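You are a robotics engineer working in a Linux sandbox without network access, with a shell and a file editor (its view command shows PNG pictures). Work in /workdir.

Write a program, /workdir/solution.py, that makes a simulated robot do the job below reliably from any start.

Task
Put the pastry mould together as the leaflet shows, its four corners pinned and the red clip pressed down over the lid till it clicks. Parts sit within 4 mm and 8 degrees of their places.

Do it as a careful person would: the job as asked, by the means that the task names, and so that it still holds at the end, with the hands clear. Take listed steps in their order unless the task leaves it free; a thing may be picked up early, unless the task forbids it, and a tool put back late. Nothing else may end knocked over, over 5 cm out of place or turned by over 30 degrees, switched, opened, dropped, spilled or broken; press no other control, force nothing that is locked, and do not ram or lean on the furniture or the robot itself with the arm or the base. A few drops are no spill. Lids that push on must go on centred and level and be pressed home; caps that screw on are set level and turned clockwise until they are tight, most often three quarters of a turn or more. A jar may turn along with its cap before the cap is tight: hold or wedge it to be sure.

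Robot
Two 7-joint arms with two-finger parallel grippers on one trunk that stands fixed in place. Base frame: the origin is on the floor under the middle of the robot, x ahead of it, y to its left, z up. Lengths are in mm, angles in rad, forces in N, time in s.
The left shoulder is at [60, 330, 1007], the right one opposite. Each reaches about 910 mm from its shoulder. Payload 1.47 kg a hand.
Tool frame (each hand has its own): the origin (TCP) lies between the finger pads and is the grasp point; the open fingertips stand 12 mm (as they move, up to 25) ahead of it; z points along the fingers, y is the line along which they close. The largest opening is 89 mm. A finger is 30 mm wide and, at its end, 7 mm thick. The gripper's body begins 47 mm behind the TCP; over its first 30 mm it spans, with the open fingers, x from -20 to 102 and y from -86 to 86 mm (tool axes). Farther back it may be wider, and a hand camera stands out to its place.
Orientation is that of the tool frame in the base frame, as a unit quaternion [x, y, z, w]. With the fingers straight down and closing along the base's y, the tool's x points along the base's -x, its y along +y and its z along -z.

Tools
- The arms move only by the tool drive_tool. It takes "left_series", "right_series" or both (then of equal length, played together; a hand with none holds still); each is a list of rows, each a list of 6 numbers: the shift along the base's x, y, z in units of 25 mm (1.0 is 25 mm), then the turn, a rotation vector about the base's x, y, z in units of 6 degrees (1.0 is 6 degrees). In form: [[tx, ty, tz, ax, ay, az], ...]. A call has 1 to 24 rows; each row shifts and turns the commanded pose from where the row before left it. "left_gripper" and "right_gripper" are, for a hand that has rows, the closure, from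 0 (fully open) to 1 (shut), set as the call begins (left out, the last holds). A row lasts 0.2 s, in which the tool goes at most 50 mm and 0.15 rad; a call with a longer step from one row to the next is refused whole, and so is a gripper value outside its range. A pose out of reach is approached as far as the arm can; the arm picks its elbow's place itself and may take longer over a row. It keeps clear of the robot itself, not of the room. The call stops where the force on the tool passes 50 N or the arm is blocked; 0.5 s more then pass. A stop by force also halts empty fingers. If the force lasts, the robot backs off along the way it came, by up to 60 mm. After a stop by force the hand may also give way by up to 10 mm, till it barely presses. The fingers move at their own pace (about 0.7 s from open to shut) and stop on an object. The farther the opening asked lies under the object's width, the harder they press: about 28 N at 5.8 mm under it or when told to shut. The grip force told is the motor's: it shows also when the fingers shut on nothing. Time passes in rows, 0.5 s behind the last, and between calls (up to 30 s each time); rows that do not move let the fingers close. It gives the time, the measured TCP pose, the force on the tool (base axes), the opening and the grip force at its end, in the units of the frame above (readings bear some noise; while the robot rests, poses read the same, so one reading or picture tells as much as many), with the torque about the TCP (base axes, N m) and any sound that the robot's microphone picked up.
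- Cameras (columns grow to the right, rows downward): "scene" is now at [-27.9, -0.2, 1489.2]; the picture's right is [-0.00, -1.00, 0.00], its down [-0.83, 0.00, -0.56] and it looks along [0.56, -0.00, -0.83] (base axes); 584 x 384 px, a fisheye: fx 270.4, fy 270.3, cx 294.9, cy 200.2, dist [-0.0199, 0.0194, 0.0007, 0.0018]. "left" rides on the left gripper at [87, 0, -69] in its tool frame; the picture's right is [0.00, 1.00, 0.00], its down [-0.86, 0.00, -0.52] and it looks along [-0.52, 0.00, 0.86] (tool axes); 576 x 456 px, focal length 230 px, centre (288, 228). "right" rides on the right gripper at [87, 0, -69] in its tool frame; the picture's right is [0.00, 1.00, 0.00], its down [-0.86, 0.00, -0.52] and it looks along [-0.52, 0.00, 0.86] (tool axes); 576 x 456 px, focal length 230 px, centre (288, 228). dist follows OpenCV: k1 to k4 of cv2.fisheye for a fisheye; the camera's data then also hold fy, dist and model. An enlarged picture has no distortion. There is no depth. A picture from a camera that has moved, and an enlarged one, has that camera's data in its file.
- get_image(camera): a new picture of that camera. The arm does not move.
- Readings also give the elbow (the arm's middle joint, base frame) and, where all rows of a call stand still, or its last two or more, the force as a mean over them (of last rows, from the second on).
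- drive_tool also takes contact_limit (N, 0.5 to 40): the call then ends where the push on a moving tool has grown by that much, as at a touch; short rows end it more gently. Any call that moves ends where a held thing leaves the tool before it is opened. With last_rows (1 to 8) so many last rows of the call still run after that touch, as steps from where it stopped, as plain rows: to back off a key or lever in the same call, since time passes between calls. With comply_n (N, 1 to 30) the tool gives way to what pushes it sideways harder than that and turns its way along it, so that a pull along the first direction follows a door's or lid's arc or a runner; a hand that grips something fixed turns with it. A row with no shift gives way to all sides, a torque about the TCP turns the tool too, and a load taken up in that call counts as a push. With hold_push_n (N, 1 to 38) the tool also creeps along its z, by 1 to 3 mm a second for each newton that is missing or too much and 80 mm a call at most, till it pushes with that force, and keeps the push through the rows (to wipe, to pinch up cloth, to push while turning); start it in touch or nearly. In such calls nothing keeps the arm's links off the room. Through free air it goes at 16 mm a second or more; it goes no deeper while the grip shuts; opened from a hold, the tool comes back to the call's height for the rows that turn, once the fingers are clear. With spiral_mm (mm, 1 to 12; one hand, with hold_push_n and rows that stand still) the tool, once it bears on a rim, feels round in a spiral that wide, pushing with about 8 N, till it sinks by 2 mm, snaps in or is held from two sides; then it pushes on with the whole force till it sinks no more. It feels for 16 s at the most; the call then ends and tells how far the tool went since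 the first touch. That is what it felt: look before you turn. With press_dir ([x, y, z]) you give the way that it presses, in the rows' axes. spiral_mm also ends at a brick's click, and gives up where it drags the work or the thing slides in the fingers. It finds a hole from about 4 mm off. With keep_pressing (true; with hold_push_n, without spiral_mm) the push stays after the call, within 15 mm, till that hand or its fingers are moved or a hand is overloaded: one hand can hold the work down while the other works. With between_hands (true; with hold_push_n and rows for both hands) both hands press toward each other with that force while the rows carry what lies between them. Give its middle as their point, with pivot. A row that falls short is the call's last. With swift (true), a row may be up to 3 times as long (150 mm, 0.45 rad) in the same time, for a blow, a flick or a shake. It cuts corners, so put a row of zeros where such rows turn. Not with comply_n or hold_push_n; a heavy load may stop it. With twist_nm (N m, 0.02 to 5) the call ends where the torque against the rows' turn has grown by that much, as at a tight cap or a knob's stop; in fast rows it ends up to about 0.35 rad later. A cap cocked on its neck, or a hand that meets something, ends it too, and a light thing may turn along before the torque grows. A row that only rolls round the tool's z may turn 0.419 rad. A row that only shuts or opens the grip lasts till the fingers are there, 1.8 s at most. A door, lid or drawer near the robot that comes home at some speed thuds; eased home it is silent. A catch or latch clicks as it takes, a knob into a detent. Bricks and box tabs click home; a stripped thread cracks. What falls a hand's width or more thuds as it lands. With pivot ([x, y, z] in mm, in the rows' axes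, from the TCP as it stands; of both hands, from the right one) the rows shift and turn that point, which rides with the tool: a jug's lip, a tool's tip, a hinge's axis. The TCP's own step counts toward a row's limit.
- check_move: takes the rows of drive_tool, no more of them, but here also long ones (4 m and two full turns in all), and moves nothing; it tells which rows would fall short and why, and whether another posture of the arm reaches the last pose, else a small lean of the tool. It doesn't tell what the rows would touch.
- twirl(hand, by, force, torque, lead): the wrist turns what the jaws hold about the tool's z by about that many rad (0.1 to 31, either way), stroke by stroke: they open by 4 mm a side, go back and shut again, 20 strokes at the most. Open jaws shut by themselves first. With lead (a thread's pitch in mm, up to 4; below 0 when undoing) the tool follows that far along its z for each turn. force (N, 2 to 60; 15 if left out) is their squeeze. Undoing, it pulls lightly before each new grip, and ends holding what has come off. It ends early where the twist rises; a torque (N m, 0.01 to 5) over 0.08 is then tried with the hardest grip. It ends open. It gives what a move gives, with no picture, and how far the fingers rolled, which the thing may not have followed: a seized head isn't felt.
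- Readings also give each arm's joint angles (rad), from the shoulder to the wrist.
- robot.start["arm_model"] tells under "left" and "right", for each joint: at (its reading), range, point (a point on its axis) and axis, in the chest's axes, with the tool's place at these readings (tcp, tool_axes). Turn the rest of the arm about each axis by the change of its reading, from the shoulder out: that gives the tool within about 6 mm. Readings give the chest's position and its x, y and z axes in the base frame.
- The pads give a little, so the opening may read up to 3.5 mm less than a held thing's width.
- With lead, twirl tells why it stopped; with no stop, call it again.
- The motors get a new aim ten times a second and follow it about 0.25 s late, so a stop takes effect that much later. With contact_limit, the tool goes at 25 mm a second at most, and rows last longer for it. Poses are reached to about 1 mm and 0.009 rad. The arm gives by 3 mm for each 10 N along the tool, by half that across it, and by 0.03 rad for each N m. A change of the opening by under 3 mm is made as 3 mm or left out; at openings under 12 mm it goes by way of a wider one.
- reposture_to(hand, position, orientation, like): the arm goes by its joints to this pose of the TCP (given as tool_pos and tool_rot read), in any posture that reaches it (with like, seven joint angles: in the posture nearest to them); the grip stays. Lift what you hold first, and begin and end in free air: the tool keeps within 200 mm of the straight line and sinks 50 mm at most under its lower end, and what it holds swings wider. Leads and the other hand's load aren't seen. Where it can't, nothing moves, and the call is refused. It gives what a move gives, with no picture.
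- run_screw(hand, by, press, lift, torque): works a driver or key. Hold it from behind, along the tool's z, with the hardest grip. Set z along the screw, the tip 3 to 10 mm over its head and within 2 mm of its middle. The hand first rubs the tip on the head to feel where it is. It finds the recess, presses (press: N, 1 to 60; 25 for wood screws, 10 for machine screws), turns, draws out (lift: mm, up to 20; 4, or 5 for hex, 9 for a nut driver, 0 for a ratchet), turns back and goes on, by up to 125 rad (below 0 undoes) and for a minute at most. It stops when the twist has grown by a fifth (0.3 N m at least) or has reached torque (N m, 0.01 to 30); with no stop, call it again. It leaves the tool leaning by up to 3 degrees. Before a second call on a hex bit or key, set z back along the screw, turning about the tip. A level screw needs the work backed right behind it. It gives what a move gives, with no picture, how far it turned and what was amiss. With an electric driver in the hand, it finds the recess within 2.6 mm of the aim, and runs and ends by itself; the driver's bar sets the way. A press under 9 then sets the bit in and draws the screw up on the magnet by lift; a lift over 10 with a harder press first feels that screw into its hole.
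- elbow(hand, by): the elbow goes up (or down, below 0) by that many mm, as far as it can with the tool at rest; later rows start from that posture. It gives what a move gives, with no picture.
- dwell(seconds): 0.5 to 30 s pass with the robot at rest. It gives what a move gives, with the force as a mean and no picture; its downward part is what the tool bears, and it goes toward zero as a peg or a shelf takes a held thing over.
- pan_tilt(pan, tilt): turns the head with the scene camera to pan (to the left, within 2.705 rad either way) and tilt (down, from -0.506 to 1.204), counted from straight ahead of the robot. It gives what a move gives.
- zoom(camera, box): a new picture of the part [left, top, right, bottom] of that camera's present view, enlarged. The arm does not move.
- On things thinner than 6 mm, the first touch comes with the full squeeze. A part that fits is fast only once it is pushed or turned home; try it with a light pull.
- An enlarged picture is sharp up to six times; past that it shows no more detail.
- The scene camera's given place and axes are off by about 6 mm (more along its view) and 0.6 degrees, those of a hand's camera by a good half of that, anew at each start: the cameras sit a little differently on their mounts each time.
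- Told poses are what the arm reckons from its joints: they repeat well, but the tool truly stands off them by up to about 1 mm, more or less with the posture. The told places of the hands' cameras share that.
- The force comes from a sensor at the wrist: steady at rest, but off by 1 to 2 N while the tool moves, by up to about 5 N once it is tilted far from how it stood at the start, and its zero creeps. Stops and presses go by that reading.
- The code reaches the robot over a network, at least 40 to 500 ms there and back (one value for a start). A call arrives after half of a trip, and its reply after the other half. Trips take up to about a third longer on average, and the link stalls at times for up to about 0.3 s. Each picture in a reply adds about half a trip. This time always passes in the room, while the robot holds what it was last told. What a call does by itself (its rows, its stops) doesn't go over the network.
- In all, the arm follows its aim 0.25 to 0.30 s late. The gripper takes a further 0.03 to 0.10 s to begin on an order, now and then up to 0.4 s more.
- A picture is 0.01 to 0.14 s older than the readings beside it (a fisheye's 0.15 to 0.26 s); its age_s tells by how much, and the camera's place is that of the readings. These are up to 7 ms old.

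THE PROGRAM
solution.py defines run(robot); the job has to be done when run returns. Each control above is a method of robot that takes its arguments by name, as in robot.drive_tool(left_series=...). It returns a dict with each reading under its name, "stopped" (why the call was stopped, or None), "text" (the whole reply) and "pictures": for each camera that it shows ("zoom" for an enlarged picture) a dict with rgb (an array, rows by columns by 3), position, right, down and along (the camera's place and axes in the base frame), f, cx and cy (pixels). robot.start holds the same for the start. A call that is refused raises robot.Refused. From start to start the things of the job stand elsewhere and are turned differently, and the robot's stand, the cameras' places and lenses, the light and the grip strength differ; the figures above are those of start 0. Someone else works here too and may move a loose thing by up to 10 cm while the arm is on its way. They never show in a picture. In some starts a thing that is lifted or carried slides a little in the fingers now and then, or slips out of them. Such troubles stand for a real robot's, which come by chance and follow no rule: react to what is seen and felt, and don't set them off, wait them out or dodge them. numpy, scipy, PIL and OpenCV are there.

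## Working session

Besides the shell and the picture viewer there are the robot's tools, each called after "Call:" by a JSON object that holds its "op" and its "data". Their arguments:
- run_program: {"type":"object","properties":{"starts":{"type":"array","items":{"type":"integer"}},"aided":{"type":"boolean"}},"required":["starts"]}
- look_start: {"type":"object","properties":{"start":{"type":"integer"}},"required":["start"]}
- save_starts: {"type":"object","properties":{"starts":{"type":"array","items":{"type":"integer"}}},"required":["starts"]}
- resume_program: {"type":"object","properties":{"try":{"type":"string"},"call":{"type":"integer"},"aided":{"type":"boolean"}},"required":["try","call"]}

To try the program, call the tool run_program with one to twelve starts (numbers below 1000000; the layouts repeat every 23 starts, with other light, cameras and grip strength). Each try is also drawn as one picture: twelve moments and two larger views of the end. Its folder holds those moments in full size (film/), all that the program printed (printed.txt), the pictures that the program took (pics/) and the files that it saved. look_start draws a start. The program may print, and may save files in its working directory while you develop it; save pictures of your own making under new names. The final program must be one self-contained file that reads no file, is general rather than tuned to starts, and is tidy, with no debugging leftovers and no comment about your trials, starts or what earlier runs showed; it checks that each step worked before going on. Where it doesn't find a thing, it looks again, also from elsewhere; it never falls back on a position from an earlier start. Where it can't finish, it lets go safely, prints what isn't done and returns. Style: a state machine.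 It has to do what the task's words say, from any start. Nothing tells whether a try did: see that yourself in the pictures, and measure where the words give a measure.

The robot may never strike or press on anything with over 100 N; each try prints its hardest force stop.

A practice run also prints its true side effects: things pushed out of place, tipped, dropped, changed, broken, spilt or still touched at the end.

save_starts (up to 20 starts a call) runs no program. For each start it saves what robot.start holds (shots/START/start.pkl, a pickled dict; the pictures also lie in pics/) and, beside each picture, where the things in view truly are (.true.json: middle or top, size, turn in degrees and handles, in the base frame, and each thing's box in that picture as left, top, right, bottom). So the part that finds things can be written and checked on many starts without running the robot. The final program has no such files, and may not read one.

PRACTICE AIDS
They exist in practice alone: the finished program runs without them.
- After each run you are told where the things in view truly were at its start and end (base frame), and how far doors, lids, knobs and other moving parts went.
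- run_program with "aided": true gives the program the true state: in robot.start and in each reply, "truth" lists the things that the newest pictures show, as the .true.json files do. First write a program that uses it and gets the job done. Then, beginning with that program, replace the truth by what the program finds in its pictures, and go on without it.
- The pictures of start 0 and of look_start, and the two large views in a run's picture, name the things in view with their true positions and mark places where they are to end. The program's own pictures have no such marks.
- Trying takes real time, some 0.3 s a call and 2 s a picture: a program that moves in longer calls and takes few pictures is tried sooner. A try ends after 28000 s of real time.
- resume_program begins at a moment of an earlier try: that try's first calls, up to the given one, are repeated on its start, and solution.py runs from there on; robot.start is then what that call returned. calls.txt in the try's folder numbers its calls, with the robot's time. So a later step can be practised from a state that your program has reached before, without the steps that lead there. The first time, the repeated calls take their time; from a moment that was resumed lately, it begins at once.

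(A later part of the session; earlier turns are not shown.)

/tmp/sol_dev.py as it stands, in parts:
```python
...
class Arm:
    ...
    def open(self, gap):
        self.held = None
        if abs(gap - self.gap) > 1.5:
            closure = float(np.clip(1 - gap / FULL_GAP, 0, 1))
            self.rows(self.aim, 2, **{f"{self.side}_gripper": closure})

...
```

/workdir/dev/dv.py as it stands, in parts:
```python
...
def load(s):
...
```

Call:
{"op": "run_program", "data": {"starts": [0,1,2,4,5,7,8,10,12,17]}}

```text
start 0: the program ran to its end; ended at 934 s after 524 calls; force stops 0; side effects: none; picture: runs/018_start0/film.png
truly, at the start (base frame, mm): mould sole middle [641.0, 20.0, 746.0], turned -88.0 degrees; long mould wall middle [797.0, 365.0, 787.0], turned 104.0 degrees; short mould wall middle [766.0, 137.0, 748.0], turned 165.0 degrees; long mould wall middle [701.0, 410.0, 787.0], turned 101.0 degrees; short mould wall middle [689.0, 236.0, 787.0], turned -18.0 degrees; corner pin middle [665.0, -197.0, 792.0], turned -90.0 degrees; corner pin middle [665.0, -242.0, 792.0], turned -90.0 degrees; corner pin middle [665.0, -287.0, 792.0], turned -90.0 degrees; corner pin middle [665.0, -332.0, 792.0], turned -90.0 degrees; mould lid middle [748.0, -295.0, 763.0], turned -90.0 degrees; pastry chimney middle [726.0, -166.0, 770.0], turned -99.0 degrees; pastry chimney middle [628.0, -453.0, 752.0], turned 77.0 degrees; lid clip middle [605.0, -380.0, 805.0], turned -90.0 degrees; mould wall board middle [668.0, 313.0, 746.0], turned -93.0 degrees
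truly, at the end (base frame, mm): mould sole middle [380.0, 40.0, 746.0], turned 90.0 degrees; long mould wall middle [342.0, 40.0, 782.0], turned 91.0 degrees; short mould wall middle [381.0, 133.0, 782.0], turned 1.0 degrees; long mould wall middle [418.0, 40.0, 782.0], turned -90.0 degrees; short mould wall middle [382.0, -53.0, 782.0], turned 179.0 degrees; corner pin middle [423.0, -57.0, 797.0], turned -44.0 degrees; corner pin middle [422.0, 137.0, 797.0], turned -134.0 degrees; corner pin middle [341.0, -57.0, 797.0], turned 90.0 degrees; corner pin middle [339.0, 136.0, 797.0], turned 91.0 degrees; mould lid middle [382.0, 41.0, 822.0], turned 90.0 degrees; pastry chimney middle [382.0, -19.0, 824.0], turned 80.0 degrees; pastry chimney middle [382.0, 101.0, 824.0], turned 64.0 degrees; lid clip middle [380.0, 40.0, 800.0], turned 89.0 degrees
Looking again: reposture_to was refused: it found no way there; nothing moved.
The mould is put together.

start 1: the program ran to its end; ended at 3 s after 1 calls; force stops 0; side effects: none; picture: runs/018_start1/film.png
truly, at the start (base frame, mm): mould sole middle [640.0, 45.0, 746.0], turned -90.0 degrees; long mould wall middle [848.0, 433.0, 747.0], turned 105.0 degrees; short mould wall middle [537.0, 305.0, 787.0], turned -113.0 degrees; long mould wall middle [693.0, 186.0, 775.0], turned -179.0 degrees; short mould wall middle [677.0, 421.0, 787.0], turned -116.0 degrees; corner pin middle [665.0, -147.0, 792.0], turned -90.0 degrees; corner pin middle [665.0, -192.0, 792.0], turned -90.0 degrees; corner pin middle [665.0, -237.0, 792.0], turned -90.0 degrees; corner pin middle [665.0, -282.0, 792.0], turned -90.0 degrees; mould lid middle [748.0, -245.0, 763.0], turned -90.0 degrees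; pastry chimney middle [611.0, -385.0, 758.0], turned 162.0 degrees; pastry chimney middle [573.0, -231.0, 770.0], turned -124.0 degrees; lid clip middle [605.0, -330.0, 805.0], turned -90.0 degrees; mould lid board middle [660.0, -245.0, 762.0], turned -90.0 degrees; mould leaflet middle [943.0, -163.0, 873.0], turned -88.0 degrees
truly, at the end (base frame, mm): mould sole middle [640.0, 45.0, 746.0], turned -90.0 degrees; long mould wall middle [848.0, 433.0, 747.0], turned 105.0 degrees; short mould wall middle [537.0, 305.0, 787.0], turned -113.0 degrees; long mould wall middle [693.0, 186.0, 775.0], turned -179.0 degrees; short mould wall middle [677.0, 421.0, 787.0], turned -116.0 degrees; corner pin middle [665.0, -147.0, 792.0], turned -90.0 degrees; corner pin middle [665.0, -192.0, 792.0], turned -90.0 degrees; corner pin middle [665.0, -237.0, 792.0], turned -90.0 degrees; corner pin middle [665.0, -282.0, 792.0], turned -90.0 degrees; mould lid middle [748.0, -245.0, 763.0], turned -90.0 degrees; pastry chimney middle [611.0, -385.0, 758.0], turned 162.0 degrees; pastry chimney middle [573.0, -231.0, 770.0], turned -124.0 degrees; lid clip middle [605.0, -330.0, 805.0], turned -90.0 degrees; mould lid board middle [660.0, -245.0, 762.0], turned -90.0 degrees; mould leaflet middle [943.0, -163.0, 873.0], turned -88.0 degrees
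Looking again: the right arm finds no clear way.
Looking again: the right arm finds no clear way.
Looking again: the right arm finds no clear way.
Looking again: the right arm finds no clear way.
Looking again: the right arm finds no clear way.
Looking again: the right arm finds no clear way.
Looking again: the right arm finds no clear way.
Looking again: the right arm finds no clear way.
The right arm stays where it is: the right arm finds no clear way.
Not done: the whole mould

start 2: the program ran to its end; ended at 814 s after 488 calls; force stops 0; side effects: none; picture: runs/018_start2/film.png
truly, at the start (base frame, mm): mould sole middle [640.0, -5.0, 746.0], turned -90.0 degrees; long mould wall middle [757.0, 293.0, 787.0], turned -91.0 degrees; short mould wall middle [623.0, 218.0, 787.0], turned -49.0 degrees; long mould wall middle [649.0, 399.0, 787.0], turned -76.0 degrees; short mould wall middle [730.0, 99.0, 751.0], turned -174.0 degrees; corner pin middle [665.0, -197.0, 792.0], turned -90.0 degrees; corner pin middle [665.0, -242.0, 792.0], turned -90.0 degrees; corner pin middle [665.0, -287.0, 792.0], turned -90.0 degrees; corner pin middle [665.0, -332.0, 792.0], turned -90.0 degrees; mould lid middle [748.0, -295.0, 763.0], turned -90.0 degrees; pastry chimney middle [771.0, -175.0, 770.0], turned -112.0 degrees; pastry chimney middle [570.0, -260.0, 770.0], turned 135.0 degrees; lid clip middle [605.0, -380.0, 805.0], turned -90.0 degrees; mould wall board middle [659.0, 295.0, 746.0], turned -91.0 degrees; mould lid board middle [660.0, -295.0, 762.0], turned -90.0 degrees
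truly, at the end (base frame, mm): mould sole middle [379.0, -41.0, 746.0], turned -90.0 degrees; long mould wall middle [417.0, -41.0, 782.0], turned -90.0 degrees; short mould wall middle [379.0, 52.0, 782.0], turned 0.0 degrees; long mould wall middle [342.0, -41.0, 782.0], turned 90.0 degrees; short mould wall middle [378.0, -134.0, 782.0], turned -179.0 degrees; corner pin middle [421.0, 56.0, 797.0], turned -137.0 degrees; corner pin middle [419.0, -137.0, 797.0], turned -89.0 degrees; corner pin middle [338.0, 57.0, 797.0], turned 135.0 degrees; corner pin middle [337.0, -138.0, 797.0], turned -137.0 degrees; mould lid middle [380.0, -42.0, 822.0], turned -90.0 degrees; pastry chimney middle [380.0, 18.0, 824.0], turned -99.0 degrees; pastry chimney middle [380.0, -102.0, 824.0], turned 135.0 degrees; lid clip middle [379.0, -41.0, 800.0], turned -90.0 degrees
Looking again: reposture_to was refused: it found no way there; nothing moved.
The mould is put together.

start 4: the program ran to its end; ended at 1124 s after 577 calls; force stops 0; side effects: none; picture: runs/018_start4/film.png
truly, at the start (base frame, mm): mould sole middle [590.0, 145.0, 746.0], turned -90.0 degrees; long mould wall middle [678.0, 289.0, 786.0], turned 71.0 degrees; short mould wall middle [510.0, 384.0, 787.0], turned -171.0 degrees; long mould wall middle [666.0, 533.0, 787.0], turned 94.0 degrees; short mould wall middle [563.0, 623.0, 747.0], turned 178.0 degrees; corner pin middle [615.0, -47.0, 792.0], turned -90.0 degrees; corner pin middle [615.0, -92.0, 792.0], turned -90.0 degrees; corner pin middle [615.0, -137.0, 792.0], turned -90.0 degrees; corner pin middle [615.0, -182.0, 792.0], turned -90.0 degrees; mould lid middle [701.0, -123.0, 763.0], turned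 -90.0 degrees; pastry chimney middle [545.0, -286.0, 758.0], turned 107.0 degrees; pastry chimney middle [671.0, -333.0, 758.0], turned -54.0 degrees; lid clip middle [555.0, -230.0, 805.0], turned -90.0 degrees; mould lid board middle [610.0, -145.0, 762.0], turned -90.0 degrees; mould wall board middle [610.0, 435.0, 746.0], turned -90.0 degrees
truly, at the end (base frame, mm): mould sole middle [360.0, -39.0, 746.0], turned -90.0 degrees; long mould wall middle [397.0, -40.0, 782.0], turned -90.0 degrees; short mould wall middle [358.0, -132.0, 782.0], turned 179.0 degrees; long mould wall middle [322.0, -38.0, 782.0], turned 89.0 degrees; short mould wall middle [360.0, 54.0, 782.0], turned 0.0 degrees; corner pin middle [401.0, 57.0, 797.0], turned -136.0 degrees; corner pin middle [320.0, 58.0, 797.0], turned -90.0 degrees; corner pin middle [399.0, -137.0, 797.0], turned 135.0 degrees; corner pin middle [317.0, -134.0, 797.0], turned -88.0 degrees; mould lid middle [360.0, -38.0, 822.0], turned 90.0 degrees; pastry chimney middle [360.0, -99.0, 824.0], turned 107.0 degrees; pastry chimney middle [359.0, 21.0, 824.0], turned -128.0 degrees; lid clip middle [360.0, -39.0, 800.0], turned -90.0 degrees
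Looking again: the right hand did not close rightly on the lid.
Looking again: reposture_to was refused: it found no way there; nothing moved.
The mould is put together.

start 5: the program ran to its end; ended at 840 s after 493 calls; force stops 0; side effects: none; picture: runs/018_start5/film.png
truly, at the start (base frame, mm): mould sole middle [592.0, 50.0, 746.0], turned -93.0 degrees; long mould wall middle [786.0, 204.0, 751.0], turned 89.0 degrees; short mould wall middle [650.0, 457.0, 787.0], turned 80.0 degrees; long mould wall middle [627.0, 297.0, 787.0], turned 93.0 degrees; short mould wall middle [556.0, 447.0, 787.0], turned -147.0 degrees; corner pin middle [615.0, -147.0, 792.0], turned -90.0 degrees; corner pin middle [615.0, -192.0, 792.0], turned -90.0 degrees; corner pin middle [615.0, -237.0, 792.0], turned -90.0 degrees; corner pin middle [615.0, -282.0, 792.0], turned -90.0 degrees; mould lid middle [685.0, -163.0, 763.0], turned 92.0 degrees; pastry chimney middle [663.0, -303.0, 770.0], turned -180.0 degrees; pastry chimney middle [609.0, -413.0, 752.0], turned -143.0 degrees; lid clip middle [555.0, -330.0, 805.0], turned -90.0 degrees; mould lid board middle [610.0, -245.0, 762.0], turned -90.0 degrees; mould wall board middle [625.0, 357.0, 746.0], turned -101.0 degrees
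truly, at the end (base frame, mm): mould sole middle [381.0, 40.0, 746.0], turned -90.0 degrees; long mould wall middle [343.0, 41.0, 782.0], turned 90.0 degrees; short mould wall middle [379.0, 132.0, 782.0], turned -1.0 degrees; long mould wall middle [419.0, 39.0, 782.0], turned -90.0 degrees; short mould wall middle [380.0, -53.0, 782.0], turned 180.0 degrees; corner pin middle [421.0, -57.0, 797.0], turned 90.0 degrees; corner pin middle [421.0, 135.0, 797.0], turned 90.0 degrees; corner pin middle [339.0, -56.0, 797.0], turned -135.0 degrees; corner pin middle [338.0, 138.0, 797.0], turned 135.0 degrees; mould lid middle [382.0, 41.0, 822.0], turned 89.0 degrees; pastry chimney middle [382.0, -19.0, 824.0], turned 0.0 degrees; pastry chimney middle [383.0, 101.0, 824.0], turned 46.0 degrees; lid clip middle [381.0, 40.0, 800.0], turned -90.0 degrees
Looking again: reposture_to was refused: it found no way there; nothing moved.
The mould is put together.

start 7: the program ran to its end; ended at 1084 s after 621 calls; force stops 0; side effects: none; picture: runs/018_start7/film.png
truly, at the start (base frame, mm): mould sole middle [695.0, 171.0, 746.0], turned -79.0 degrees; long mould wall middle [753.0, 479.0, 787.0], turned -79.0 degrees; short mould wall middle [548.0, 625.0, 748.0], turned 5.0 degrees; long mould wall middle [688.0, 359.0, 787.0], turned 76.0 degrees; corner pin middle [665.0, -47.0, 792.0], turned -90.0 degrees; corner pin middle [665.0, -92.0, 792.0], turned -90.0 degrees; corner pin middle [665.0, -137.0, 792.0], turned -90.0 degrees; corner pin middle [665.0, -182.0, 792.0], turned -90.0 degrees; mould lid middle [748.0, -145.0, 763.0], turned -90.0 degrees; pastry chimney middle [610.0, -333.0, 758.0], turned -81.0 degrees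; pastry chimney middle [617.0, -116.0, 770.0], turned -139.0 degrees; lid clip middle [605.0, -230.0, 805.0], turned -90.0 degrees; mould lid board middle [660.0, -145.0, 762.0], turned -90.0 degrees
truly, at the end (base frame, mm): mould sole middle [381.0, 41.0, 746.0], turned 90.0 degrees; long mould wall middle [343.0, 39.0, 782.0], turned 90.0 degrees; short mould wall middle [382.0, -52.0, 782.0], turned -179.0 degrees; long mould wall middle [419.0, 40.0, 782.0], turned -90.0 degrees; short mould wall middle [382.0, 133.0, 782.0], turned 1.0 degrees; corner pin middle [424.0, -56.0, 797.0], turned 135.0 degrees; corner pin middle [423.0, 137.0, 797.0], turned -136.0 degrees; corner pin middle [341.0, -57.0, 797.0], turned 90.0 degrees; corner pin middle [341.0, 137.0, 797.0], turned 90.0 degrees; mould lid middle [382.0, 41.0, 822.0], turned 90.0 degrees; pastry chimney middle [381.0, 101.0, 824.0], turned 74.0 degrees; pastry chimney middle [382.0, -19.0, 824.0], turned 42.0 degrees; lid clip middle [381.0, 41.0, 800.0], turned 90.0 degrees
Looking again: the right hand did not close rightly on the chimney.
Looking again: reposture_to was refused: it found no way there; nothing moved.
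Looking again: reposture_to was refused: it found no way there; nothing moved.
The mould is put together.

start 8: the program ran to its end; ended at 3 s after 1 calls; force stops 0; side effects: none; picture: runs/018_start8/film.png
truly, at the start (base frame, mm): mould sole middle [638.0, 9.0, 746.0], turned -87.0 degrees; long mould wall middle [835.0, 276.0, 748.0], turned 78.0 degrees; short mould wall middle [553.0, 472.0, 748.0], turned 21.0 degrees; long mould wall middle [555.0, 322.0, 787.0], turned -173.0 degrees; short mould wall middle [555.0, 258.0, 787.0], turned -11.0 degrees; corner pin middle [665.0, -196.0, 792.0], turned -90.0 degrees; corner pin middle [665.0, -241.0, 792.0], turned -90.0 degrees; corner pin middle [665.0, -286.0, 792.0], turned -90.0 degrees; corner pin middle [665.0, -331.0, 792.0], turned -90.0 degrees; mould lid middle [746.0, -325.0, 763.0], turned 101.0 degrees; pastry chimney middle [721.0, -155.0, 758.0], turned 116.0 degrees; pastry chimney middle [651.0, -157.0, 758.0], turned -73.0 degrees; lid clip middle [605.0, -380.0, 805.0], turned -90.0 degrees; mould lid board middle [660.0, -295.0, 762.0], turned -90.0 degrees; mould wall board middle [644.0, 279.0, 746.0], turned -91.0 degrees
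truly, at the end (base frame, mm): mould sole middle [638.0, 9.0, 746.0], turned -87.0 degrees; long mould wall middle [835.0, 276.0, 748.0], turned 78.0 degrees; short mould wall middle [553.0, 472.0, 748.0], turned 21.0 degrees; long mould wall middle [555.0, 322.0, 787.0], turned -173.0 degrees; short mould wall middle [555.0, 258.0, 787.0], turned -11.0 degrees; corner pin middle [665.0, -196.0, 792.0], turned -90.0 degrees; corner pin middle [665.0, -241.0, 792.0], turned -90.0 degrees; corner pin middle [665.0, -286.0, 792.0], turned -90.0 degrees; corner pin middle [665.0, -331.0, 792.0], turned -90.0 degrees; mould lid middle [746.0, -325.0, 763.0], turned 101.0 degrees; pastry chimney middle [721.0, -155.0, 758.0], turned 116.0 degrees; pastry chimney middle [651.0, -157.0, 758.0], turned -73.0 degrees; lid clip middle [605.0, -380.0, 805.0], turned -90.0 degrees; mould lid board middle [660.0, -295.0, 762.0], turned -90.0 degrees
Looking again: the right arm finds no clear way.
Looking again: the right arm finds no clear way.
Looking again: the right arm finds no clear way.
Looking again: the right arm finds no clear way.
Looking again: the right arm finds no clear way.
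Looking again: the right arm finds no clear way.
Looking again: the right arm finds no clear way.
Looking again: the right arm finds no clear way.
The right arm stays where it is: the right arm finds no clear way.
Not done: the whole mould

start 10: the program ran to its end; ended at 923 s after 503 calls; force stops 0; side effects: none; picture: runs/018_start10/film.png
truly, at the start (base frame, mm): mould sole middle [602.0, 161.0, 746.0], turned -89.0 degrees; long mould wall middle [503.0, 565.0, 787.0], turned 47.0 degrees; short mould wall middle [620.0, 348.0, 787.0], turned -91.0 degrees; long mould wall middle [469.0, 403.0, 787.0], turned -9.0 degrees; short mould wall middle [636.0, 554.0, 787.0], turned -105.0 degrees; corner pin middle [615.0, -47.0, 792.0], turned -90.0 degrees; corner pin middle [615.0, -92.0, 792.0], turned -90.0 degrees; corner pin middle [615.0, -137.0, 792.0], turned -90.0 degrees; corner pin middle [615.0, -182.0, 792.0], turned -90.0 degrees; mould lid middle [698.0, -145.0, 763.0], turned -90.0 degrees; pastry chimney middle [518.0, -172.0, 770.0], turned 157.0 degrees; pastry chimney middle [663.0, -292.0, 758.0], turned 95.0 degrees; lid clip middle [555.0, -230.0, 805.0], turned -90.0 degrees; mould wall board middle [588.0, 439.0, 746.0], turned -91.0 degrees
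truly, at the end (base frame, mm): mould sole middle [360.0, 40.0, 746.0], turned 90.0 degrees; long mould wall middle [323.0, 39.0, 782.0], turned 90.0 degrees; short mould wall middle [361.0, 132.0, 782.0], turned 0.0 degrees; long mould wall middle [398.0, 40.0, 782.0], turned -90.0 degrees; short mould wall middle [361.0, -53.0, 782.0], turned 179.0 degrees; corner pin middle [402.0, -58.0, 797.0], turned -45.0 degrees; corner pin middle [402.0, 136.0, 797.0], turned -134.0 degrees; corner pin middle [320.0, -56.0, 797.0], turned 100.0 degrees; corner pin middle [320.0, 135.0, 797.0], turned 91.0 degrees; mould lid middle [361.0, 41.0, 822.0], turned 90.0 degrees; pastry chimney middle [361.0, -19.0, 824.0], turned -22.0 degrees; pastry chimney middle [362.0, 102.0, 824.0], turned -78.0 degrees; lid clip middle [360.0, 40.0, 800.0], turned -90.0 degrees
Looking again: the sole slipped out of the left hand.
Looking again: the short wall slipped out of the left hand.
The mould is put together.

start 12: the program ran to its end; ended at 13 s after 5 calls; force stops 0; side effects: none; picture: runs/018_start12/film.png
truly, at the start (base frame, mm): mould sole middle [590.0, -5.0, 746.0], turned -90.0 degrees; long mould wall middle [654.0, 306.0, 787.0], turned 64.0 degrees; short mould wall middle [748.0, 161.0, 747.0], turned 99.0 degrees; long mould wall middle [610.0, 329.0, 787.0], turned 71.0 degrees; short mould wall middle [546.0, 402.0, 787.0], turned -19.0 degrees; corner pin middle [615.0, -197.0, 792.0], turned -90.0 degrees; corner pin middle [615.0, -242.0, 792.0], turned -90.0 degrees; corner pin middle [615.0, -287.0, 792.0], turned -90.0 degrees; corner pin middle [615.0, -332.0, 792.0], turned -90.0 degrees; mould lid middle [698.0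, -295.0, 763.0], turned -90.0 degrees; pastry chimney middle [709.0, -166.0, 770.0], turned -12.0 degrees; pastry chimney middle [527.0, -344.0, 770.0], turned 171.0 degrees; lid clip middle [555.0, -380.0, 805.0], turned -90.0 degrees; mould lid board middle [610.0, -295.0, 762.0], turned -90.0 degrees; mould wall board middle [608.0, 330.0, 746.0], turned -109.0 degrees
truly, at the end (base frame, mm): mould sole middle [590.0, -5.0, 746.0], turned -90.0 degrees; long mould wall middle [654.0, 306.0, 787.0], turned 64.0 degrees; short mould wall middle [748.0, 161.0, 747.0], turned 99.0 degrees; long mould wall middle [610.0, 329.0, 787.0], turned 71.0 degrees; short mould wall middle [546.0, 402.0, 787.0], turned -19.0 degrees; corner pin middle [615.0, -197.0, 792.0], turned -90.0 degrees; corner pin middle [615.0, -242.0, 792.0], turned -90.0 degrees; corner pin middle [615.0, -287.0, 792.0], turned -90.0 degrees; corner pin middle [615.0, -332.0, 792.0], turned -90.0 degrees; mould lid middle [698.0, -295.0, 763.0], turned -90.0 degrees; pastry chimney middle [709.0, -166.0, 770.0], turned -12.0 degrees; pastry chimney middle [527.0, -344.0, 770.0], turned 171.0 degrees; lid clip middle [555.0, -380.0, 805.0], turned -90.0 degrees
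Looking again: the right arm finds no clear way.
Looking again: the right arm finds no clear way.
Looking again: the right arm finds no clear way.
Looking again: the right arm finds no clear way.
Looking again: the right arm finds no clear way.
Looking again: the right arm finds no clear way.
Looking again: the right arm finds no clear way.
Looking again: the right arm finds no clear way.
The right arm stays where it is: the right arm finds no clear way.
Not done: the whole mould

start 17: the program ran to its end; ended at 218 s after 92 calls; force stops 0; side effects: pm lid is still touched; picture: runs/018_start17/film.png
truly, at the start (base frame, mm): mould sole middle [690.0, 145.0, 746.0], turned -90.0 degrees; long mould wall middle [807.0, 506.0, 787.0], turned 66.0 degrees; short mould wall middle [766.0, 245.0, 751.0], turned 173.0 degrees; long mould wall middle [603.0, 409.0, 787.0], turned 22.0 degrees; short mould wall middle [644.0, 521.0, 787.0], turned 128.0 degrees; corner pin middle [715.0, -47.0, 792.0], turned -90.0 degrees; corner pin middle [715.0, -92.0, 792.0], turned -90.0 degrees; corner pin middle [715.0, -137.0, 792.0], turned -90.0 degrees; corner pin middle [715.0, -182.0, 792.0], turned -90.0 degrees; mould lid middle [780.0, -35.0, 763.0], turned -86.0 degrees; pastry chimney middle [641.0, -159.0, 770.0], turned -70.0 degrees; pastry chimney middle [625.0, -101.0, 770.0], turned -134.0 degrees; lid clip middle [655.0, -230.0, 805.0], turned -90.0 degrees
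truly, at the end (base frame, mm): mould sole middle [690.0, 145.0, 746.0], turned -90.0 degrees; long mould wall middle [807.0, 506.0, 787.0], turned 66.0 degrees; short mould wall middle [766.0, 245.0, 751.0], turned 173.0 degrees; long mould wall middle [603.0, 409.0, 787.0], turned 22.0 degrees; short mould wall middle [644.0, 521.0, 787.0], turned 128.0 degrees; corner pin middle [715.0, -47.0, 792.0], turned -90.0 degrees; corner pin middle [715.0, -92.0, 792.0], turned -90.0 degrees; corner pin middle [715.0, -137.0, 792.0], turned -90.0 degrees; corner pin middle [715.0, -182.0, 792.0], turned -90.0 degrees; mould lid middle [674.0, -83.0, 1288.0], turned -83.0 degrees; pastry chimney middle [641.0, -159.0, 770.0], turned -70.0 degrees; pastry chimney middle [625.0, -101.0, 770.0], turned -134.0 degrees; lid clip middle [655.0, -230.0, 805.0], turned -90.0 degrees
Looking again: reposture_to was refused: it found no way there; nothing moved.
Looking again: reposture_to was refused: it found no way there; nothing moved.
Looking again: reposture_to was refused: it found no way there; nothing moved.
Looking again: reposture_to was refused: it found no way there; nothing moved.
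Looking again: reposture_to was refused: it found no way there; nothing moved.
Looking again: the right arm finds no clear way.
Looking again: the right arm does not get to where it should.
Looking again: the right arm does not get to where it should.
Looking again: the right arm does not get to where it should.
Looking again: the right arm does not get to where it should.
Looking again: the right arm does not get to where it should.
Looking again: the right arm does not get to where it should.
Looking again: the right arm does not get to where it should.
Looking again: the right arm does not get to where it should.
Looking again: the right arm does not get to where it should.
Looking again: the right arm does not get to where it should.
Looking again: the right arm does not get to where it should.
Looking again: the right arm does not get to where it should.
Looking again: the right arm does not get to where it should.
Looking again: the right arm does not get to where it should.
Looking again: the right arm does not get to where it should.
Looking again: the right arm does not get to where it should.
Looking again: the right arm does not get to where it should.
Looking again: the right arm does not get to where it should.
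Looking again: the right arm does not get to where it should.
The right arm stays where it is: the right arm does not get to where it should.
Not done: the whole mould
```

```bash
cd /workdir; python3 dev/sum.py 018 0 | grep -v "finds no clear\|does not get" | cut -c1-150; for s in 0 2 5 7 17; do echo "-- $s"; grep -B4 -A0 "TROUBLE reposture" runs/018_start$s/log.txt | cut -c1-110 | tail -5; done
```

```text
##### 018_start0
#29  plan sole [641 20 746 ] 91 tilt 0 left w 53 gap 66 feel True lean 0 0 0.2s
#109  plan long wall [798 366 787 ] 103 tilt 0 left w 3 gap 25 skew 10 lean 10 1 0.2s
#408  plan chimney [ 628 -452 752] -62 tilt 86 right w 26 gap 46 lean 4 3 aside True 4.0s
== insert #471 chimney !! TROUBLE reposture_to was refused: it found no way there; nothing moved
  >> The mould is put together.
##### 018_start1
  >> Not done: the whole mould
##### 018_start10
#29  plan sole [601 160 746 ] 90 tilt 0 left w 53 gap 66 feel True lean 0 0 0.2s
== set_down #44 sole !! TROUBLE the sole slipped out of the left hand
  lost sole [411.9  45.6 862.9] yaw 54.9 tilt 0.6
#58  plan sole [411 43 745] 56 tilt 0 left w 53 gap 66 feel True lean 0 0 0.1s
== insert #172 short wall !! TROUBLE the short wall slipped out of the left hand
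  lost short wall [448.2   2.5 883.2] yaw -158.6 tilt 0.3
  >> The mould is put together.
##### 018_start12
  >> Not done: the whole mould
##### 018_start17
#29  plan lid [781 -35 763] 94 tilt 0 right w 63 gap 79 lean 22 3 aside True 0.6s
== set_down #39 lid !! TROUBLE reposture_to was refused: it found no way there; nothing moved
== put_away #41 lid !! TROUBLE reposture_to was refused: it found no way there; nothing moved
== put_away #41 lid !! TROUBLE reposture_to was refused: it found no way there; nothing moved
== put_away #43 lid !! TROUBLE reposture_to was refused: it found no way there; nothing moved
== put_away #43 lid !! TROUBLE reposture_to was refused: it found no way there; nothing moved
== put_away #45 lid !! TROUBLE reposture_to was refused: it found no way there; nothing moved
== put_away #45 lid !! TROUBLE reposture_to was refused: it found no way there; nothing moved
== put_away #47 lid !! TROUBLE reposture_to was refused: it found no way there; nothing moved
== put_away #47 lid !! TROUBLE reposture_to was refused: it found no way there; nothing moved
  >> Not done: the whole mould
##### 018_start2
#29  plan short wall [729 100 751] -173 tilt 82 left w 66 gap 82 lean 10 4 aside True 2.2s
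== approach #29 short wall !! TROUBLE reposture_to was refused: it found no way there; nothing moved
#38  plan short wall [729 100 752] -173 tilt 81 left w 66 gap 82 lean 24 5 aside True 1.9s
#84  plan sole [639 -4 746 ] 89 tilt 0 left w 53 gap 66 feel True lean 0 0 0.1s
  >> The mould is put together.
##### 018_start4
#29  plan long wall [677 289 787 ] 71 tilt 3 left w 3 gap 25 lean 3 0 aside True 0.8s
#58  plan sole [589 144 746 ] 89 tilt 0 left w 53 gap 66 feel True lean 0 0 0.1s
== grasp #366 lid !! TROUBLE the right hand did not close rightly on the lid
  lost lid [ 701.1 -123.7  763.2] yaw 90.2 tilt 0.1
== hand_over #502 chimney !! TROUBLE reposture_to was refused: it found no way there; nothing moved
  >> The mould is put together.
##### 018_start5
#29  plan sole [590 51 746 ] 87 tilt 0 left w 53 gap 66 feel True lean 0 0 0.1s
#108  plan long wall [785 205 748] 88 tilt 92 left w 3 gap 15 feel True lean 2 4 0.7s
== hand_over #122 long wall !! TROUBLE reposture_to was refused: it found no way there; nothing moved
#141  plan long wall [ 390 -258 746] 88 tilt 92 left w 3 gap 15 feel True lean 2 4 1.0s
  >> The mould is put together.
##### 018_start7
#29  plan long wall [688 358 787] 75 tilt 0 left w 3 gap 25 lean 0 0 aside True 0.8s
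#57  plan sole [694 170 746 ] 101 tilt 0 left w 53 gap 66 feel True lean 0 0 0.1s
== grasp #480 chimney !! TROUBLE the right hand did not close rightly on the chimney
  lost chimney [ 608.  -333.1  757.9] yaw -180.0 tilt 180.0
== hand_over #512 chimney !! TROUBLE reposture_to was refused: it found no way there; nothing moved
== hand_over #547 chimney !! TROUBLE reposture_to was refused: it found no way there; nothing moved
  >> The mould is put together.
##### 018_start8
  >> Not done: the whole mould
-- 0
     #470 834s drive l n6  [499.9, 40.4, 1032.5] F [0.0, -1.4, 0.2] gap 26.4 
     #471 837s repos l n0  [248.7, 640.6, 1049.8] F [0.1, 0.4, 0.0] gap 26.4 
== carry #471 chimney
== insert #471 chimney
!! TROUBLE reposture_to was refused: it found no way there; nothing moved
-- 2
== choose #29 
== prepare #29 
  plan short wall [729.4 100.3 751.6] yaw -173.6 tilt 82.3 left w 66 gap 82 skew 0 feel False lean 10 cost 4.6
== approach #29 short wall
!! TROUBLE reposture_to was refused: it found no way there; nothing moved
-- 5
     #122 210s drive l n9 {'contact_limit': 8} [750.9, 204.2, 817.2] F [0.1, 0.1, -0.6] gap 2.9 
== carry #122 long wall
== hand_over #122 long wall
     #123 211s drive l n2  [750.7, 203.9, 878.2] F [0.2, 0.2, -0.7] gap 2.9 
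!! TROUBLE reposture_to was refused: it found no way there; nothing moved
-- 7
     #547 950s drive l n9 {'contact_limit': 8} [389.9, -160.5, 835.5] F [-0.4, 0.2, 0.1] gap 14.3 
== carry #547 chimney
== hand_over #547 chimney
     #548 952s drive l n3  [389.9, -159.8, 939.3] F [-0.6, 0.1, -0.1] gap 14.3 
!! TROUBLE reposture_to was refused: it found no way there; nothing moved
-- 17
== put_away #47 lid
     #48 118s drive r n17 {'contact_limit': 4} [770.8, -36.0, 1025.6] F [-0.3, 0.0, -1.1] gap 64.1 
     #49 120s drive r n2  [747.9, -45.8, 1074.3] F [0.0, 0.0, -1.6] gap 64.1 
!! TROUBLE reposture_to was refused: it found no way there; nothing moved
!! TROUBLE reposture_to was refused: it found no way there; nothing moved
```

```bash
cd /workdir && python3 - <<'E'
import pickle,numpy as np
np.set_printoptions(precision=2,suppress=True,linewidth=200)
for s in range(20):
    d=pickle.load(open(f'shots/{s}/start.pkl','rb'))
    print(s,*[(np.round(d[h+'_tool_pos']),np.round(d[h+'_tool_rot'],2),np.round(d[h+'_joint angles'],1)) for h in('left','right')] if s in(0,1,8,12,17) else [np.round(d[h+'_tool_pos']) for h in('left','right')])
E
head -12 runs/018_start12/log.txt | cut -c1-120; head -3 runs/018_start0/calls.txt; grep -n "refus" runs/018_start0/calls.txt | head
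```

```text
0 (array([ 447.,  119., 1051.]), array([0., 1., 0., 0.]), array([ 0.7, -0.1, -0.2,  1.9, -0. ,  1.3, -2.6])) (array([ 319., -635., 1026.]), array([0., 1., 0., 0.]), array([-1. , -0.3,  0.1,  2.1,  0. ,  1.3,  2.2]))
1 (array([ 384.,   74., 1091.]), array([0., 1., 0., 0.]), array([ 0.8, -0.2, -0.1,  1.9, -0. ,  1.4, -2.4])) (array([ 556., -310., 1012.]), array([0., 1., 0., 0.]), array([ 1.9, -0.6, -1.5,  1.8, -0.6,  1.4, -2.6]))
2 [ 435.  158. 1060.] [ 381. -263. 1096.]
3 [ 420.  196. 1048.] [ 349. -607. 1095.]
4 [ 419.  196. 1061.] [ 436. -154. 1031.]
5 [ 443.  130. 1030.] [ 400. -233. 1065.]
6 [ 445.  126. 1052.] [ 426. -182. 1083.]
7 [ 402.  229. 1057.] [ 440. -144. 1065.]
8 (array([ 450.,  109., 1031.]), array([0., 1., 0., 0.]), array([ 0.5, -0.1,  0. ,  2. ,  0. ,  1.3, -2.6])) (array([ 542., -362., 1048.]), array([0., 1., 0., 0.]), array([-1.8, -0.5,  1.5,  1.8,  0.5,  1.4,  2.7]))
9 [ 420.  196. 1048.] [ 444. -130. 1062.]
10 [ 393.  244. 1053.] [ 462. -654. 1090.]
11 [ 415.  205. 1056.] [ 436. -154. 1044.]
12 (array([ 454.,   90., 1020.]), array([0., 1., 0., 0.]), array([ 0.5, -0.1,  0.1,  2. ,  0. ,  1.2, -2.6])) (array([ 438., -295., 1042.]), array([0., 1., 0., 0.]), array([ 1.1, -0.5, -0.8,  2.1, -0.4,  1.4, -2.7]))
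13 [491. 210. 993.] [ 366. -138. 1085.]
14 [445. 127. 990.] [ 445. -240. 1059.]
15 [ 379.   99. 1077.] [ 331. -625. 1007.]
16 [ 368.  133. 1081.] [ 401. -230. 1042.]
17 (array([ 392.,  245., 1096.]), array([0., 1., 0., 0.]), array([ 1.1, -0.6, -0.6,  2.1, -0.3,  1.5, -2.6])) (array([ 374., -578., 1090.]), array([0., 1., 0., 0.]), array([-0.9, -0.3,  0.2,  2. ,  0. ,  1.4,  2.4]))
18 [447. 204. 986.] [ 445. -126. 1006.]
19 [ 357.  161. 1096.] [ 452. -666.  997.]
     #1 3s repos l n0  [249.3, 640.4, 1049.7] F [-0.1, 0.0, -0.3] gap 88.7 
== recover #1 
     #2 5s drive r n6  [437.4, -294.0, 1112.3] F [0.1, 0.0, -0.1] gap 88.7 
== survey #2 
!! TROUBLE the right arm finds no clear way
== recover #2 
     #3 8s drive r n6  [437.9, -294.5, 1181.9] F [-0.1, 0.0, 0.1] gap 88.7 
== survey #3 
!! TROUBLE the right arm finds no clear way
== recover #3 
     #4 10s drive r n6  [438.3, -294.6, 1252.8] F [-0.3, 0.3, 0.1] gap 88.7 
== survey #4 
1 3.1 s reposture_to
2 7.3 s reposture_to
3 8.5 s pan_tilt
```

```bash
cd /workdir && ls && ls dev dev/src backup && wc -l dev/src/* && cat dev/src/00_base.py dev/src/10_kin.py
```

```text
backup
data
dev
pics
runs
shots
solution.py
start0
tools_truth.py
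backup:
src_010
src_017

dev:
build.py
cover.py
det.py
dry.py
dv.py
ed.py
exp_lib.py
fit1.py
fit2.py
geo0.py
hook.py
lg.sh
lib0.py
mock.py
mont.py
par1.pkl
resume.py
rv.py
sc.py
src
sum.py

dev/src:
00_base.py
10_kin.py
20_shapes.py
30_fit.py
40_search.py
50_robot.py
60_plan.py
70_job.py
    82 dev/src/00_base.py
    67 dev/src/10_kin.py
   307 dev/src/20_shapes.py
   265 dev/src/30_fit.py
   275 dev/src/40_search.py
   293 dev/src/50_robot.py
   235 dev/src/60_plan.py
   612 dev/src/70_job.py
  2136 total
"""Put the pastry mould together as its leaflet shows.

Lengths are in mm, angles in rad unless a name says degrees, and poses are 4x4 matrices
in the robot's base frame.
"""
import functools
import itertools
import math

import cv2
import numpy as np
from scipy import ndimage
from scipy.spatial.transform import Rotation

# ---------------------------------------------------------------- poses

X, Y, Z = np.eye(3)
DEG = math.pi / 180


def pose(p=(0, 0, 0), rot=None):
    T = np.eye(4)
    T[:3, 3] = p
    if rot is not None:
        T[:3, :3] = rot
    return T


def spin(vector):
    return Rotation.from_rotvec(vector).as_matrix()


def turn(axis, degrees):
    return pose(rot=spin(np.asarray(axis, float) * degrees * DEG))


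def rotvec(rot):
    return Rotation.from_matrix(rot).as_rotvec()


def inv(T):
    return pose(-T[:3, :3].T @ T[:3, 3], T[:3, :3].T)


def apply(T, points):
    return np.asarray(points, float) @ T[:3, :3].T + T[:3, 3]


def shifted(T, by):
    return pose(by) @ T


def unit(v):
    return v / (np.linalg.norm(v, axis=-1, keepdims=True) + 1e-12)


def yaw_of(T):
    return math.atan2(T[1, 0], T[0, 0]) / DEG


def tilt_of(T):
    return math.acos(np.clip(T[2, 2], -1, 1)) / DEG


def frame(p, y, z):
    """The pose at p with the given z axis, its y axis as near to y as can be."""
    z = unit(np.asarray(z, float))
    x = unit(np.cross(y, z))
    return pose(p, np.column_stack([x, np.cross(z, x), z]))


def apart(A, B):
    """Distance in mm and angle in degrees between two poses."""
    return (float(np.linalg.norm(A[:3, 3] - B[:3, 3])),
            float(np.linalg.norm(rotvec(A[:3, :3].T @ B[:3, :3]))) / DEG)


def downward(p, yaw, lean=0.0):
    """A tool pose with the fingers down and the camera looking toward yaw (degrees)."""
    return pose(p) @ turn(Z, yaw) @ turn(Y, 180 - lean)


# ---------------------------------------------------------------- arm kinematics

class Chain:
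    """One arm's kinematics, for many postures at once."""

    def __init__(self, model, chest):
        self.rest = np.array(model["at"])
        self.low, self.high = np.array(model["range"]).T
        self.points = apply(chest, model["point"])
        self.axes = unit(np.array(model["axis"]) @ chest[:3, :3].T)
        tool = Rotation.from_matrix(np.array(model["tool_axes"]).T).as_matrix()
        self.tool = chest @ pose(model["tcp"], tool)
        self.shoulder = self.points[0]
        self.cross = [np.cross(np.eye(3), axis) for axis in self.axes]

    def forward(self, q):
        """Tool poses, and each joint's place and axis."""
        rot, shift = np.tile(np.eye(3), (len(q), 1, 1)), np.zeros((len(q), 3))
        points, axes = [], []
        for j, K in enumerate(self.cross):
            points.append(rot @ self.points[j] + shift)
            axes.append(rot @ self.axes[j])
            a = (q[:, j] - self.rest[j])[:, None, None]
            rot = rot @ (np.eye(3) + np.sin(a) * K + (1 - np.cos(a)) * (K @ K))
            shift = points[-1] - rot @ self.points[j]
        T = np.tile(np.eye(4), (len(q), 1, 1))
        T[:, :3, :3], T[:, :3, 3] = rot, shift
        return T @ self.tool, np.stack(points, 1), np.stack(axes, 1)

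    def solve(self, goals, q, steps, ease=0.0):
        """Least-motion steps toward the goals; ease draws the elbow up on the way."""
        q = np.array(q, float)
        for step in range(steps + 1):
            T, points, axes = self.forward(q)
            error = np.hstack([(goals[:, :3, 3] - T[:, :3, 3]) / 300,
                               rotvec(goals[:, :3, :3] @ T[:, :3, :3].transpose(0, 2, 1))])
            if step == steps:
                return q, np.linalg.norm(error, axis=1) * 300
            J = np.concatenate([np.cross(axes, T[:, None, :3, 3] - points) / 300, axes], 2)
            Jt = J.transpose(0, 2, 1)
            wish = np.zeros_like(q)
            if step < steps - 5:
                wish[:, 2] = -ease * q[:, 2]
            rest = error[..., None] - Jt @ wish[..., None]
            dq = wish + (J @ np.linalg.solve(Jt @ J + 4e-4 * np.eye(6), rest))[..., 0]
            q += dq / np.maximum(1, np.abs(dq).max(1, keepdims=True) / 0.35)
            q[:, :6] = np.clip(q[:, :6], self.low[:6], self.high[:6])

    def postures(self, goals):
        """Elbow-up joint angles for the goals, and how much room each leaves (rad; < 0: none)."""
        goals = np.asarray(goals)
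        way = goals[:, :3, 3] - 200 * goals[:, :3, 2] - self.shoulder
        q = np.tile([0, 0.2, 0, 1.6, 0, 1.4, 0], (len(goals), 1))
        q[:, 0] = np.arctan2(way[:, 1], way[:, 0]) * np.sign(self.axes[0, 2])
        T, _, axes = self.forward(q)
        off = Rotation.from_matrix(goals[:, :3, :3] @ T[:, :3, :3].transpose(0, 2, 1)).as_quat()
        q[:, 6] = 2 * np.arctan2((off[:, :3] * axes[:, 6]).sum(1), off[:, 3])
        q, miss = self.solve(goals, q, 30, ease=0.6)
        q[:, 6] = (q[:, 6] + math.pi) % (2 * math.pi) - math.pi
        return q, np.where(miss < 0.7, self.room(q), -1.0)

    def room(self, q):
        """The least distance (rad) to a joint's stop or to the stretched arm."""
        stops = np.minimum(q - self.low, self.high - q).min(1)
        return np.minimum(stops, q[:, 3] - 0.45)
```

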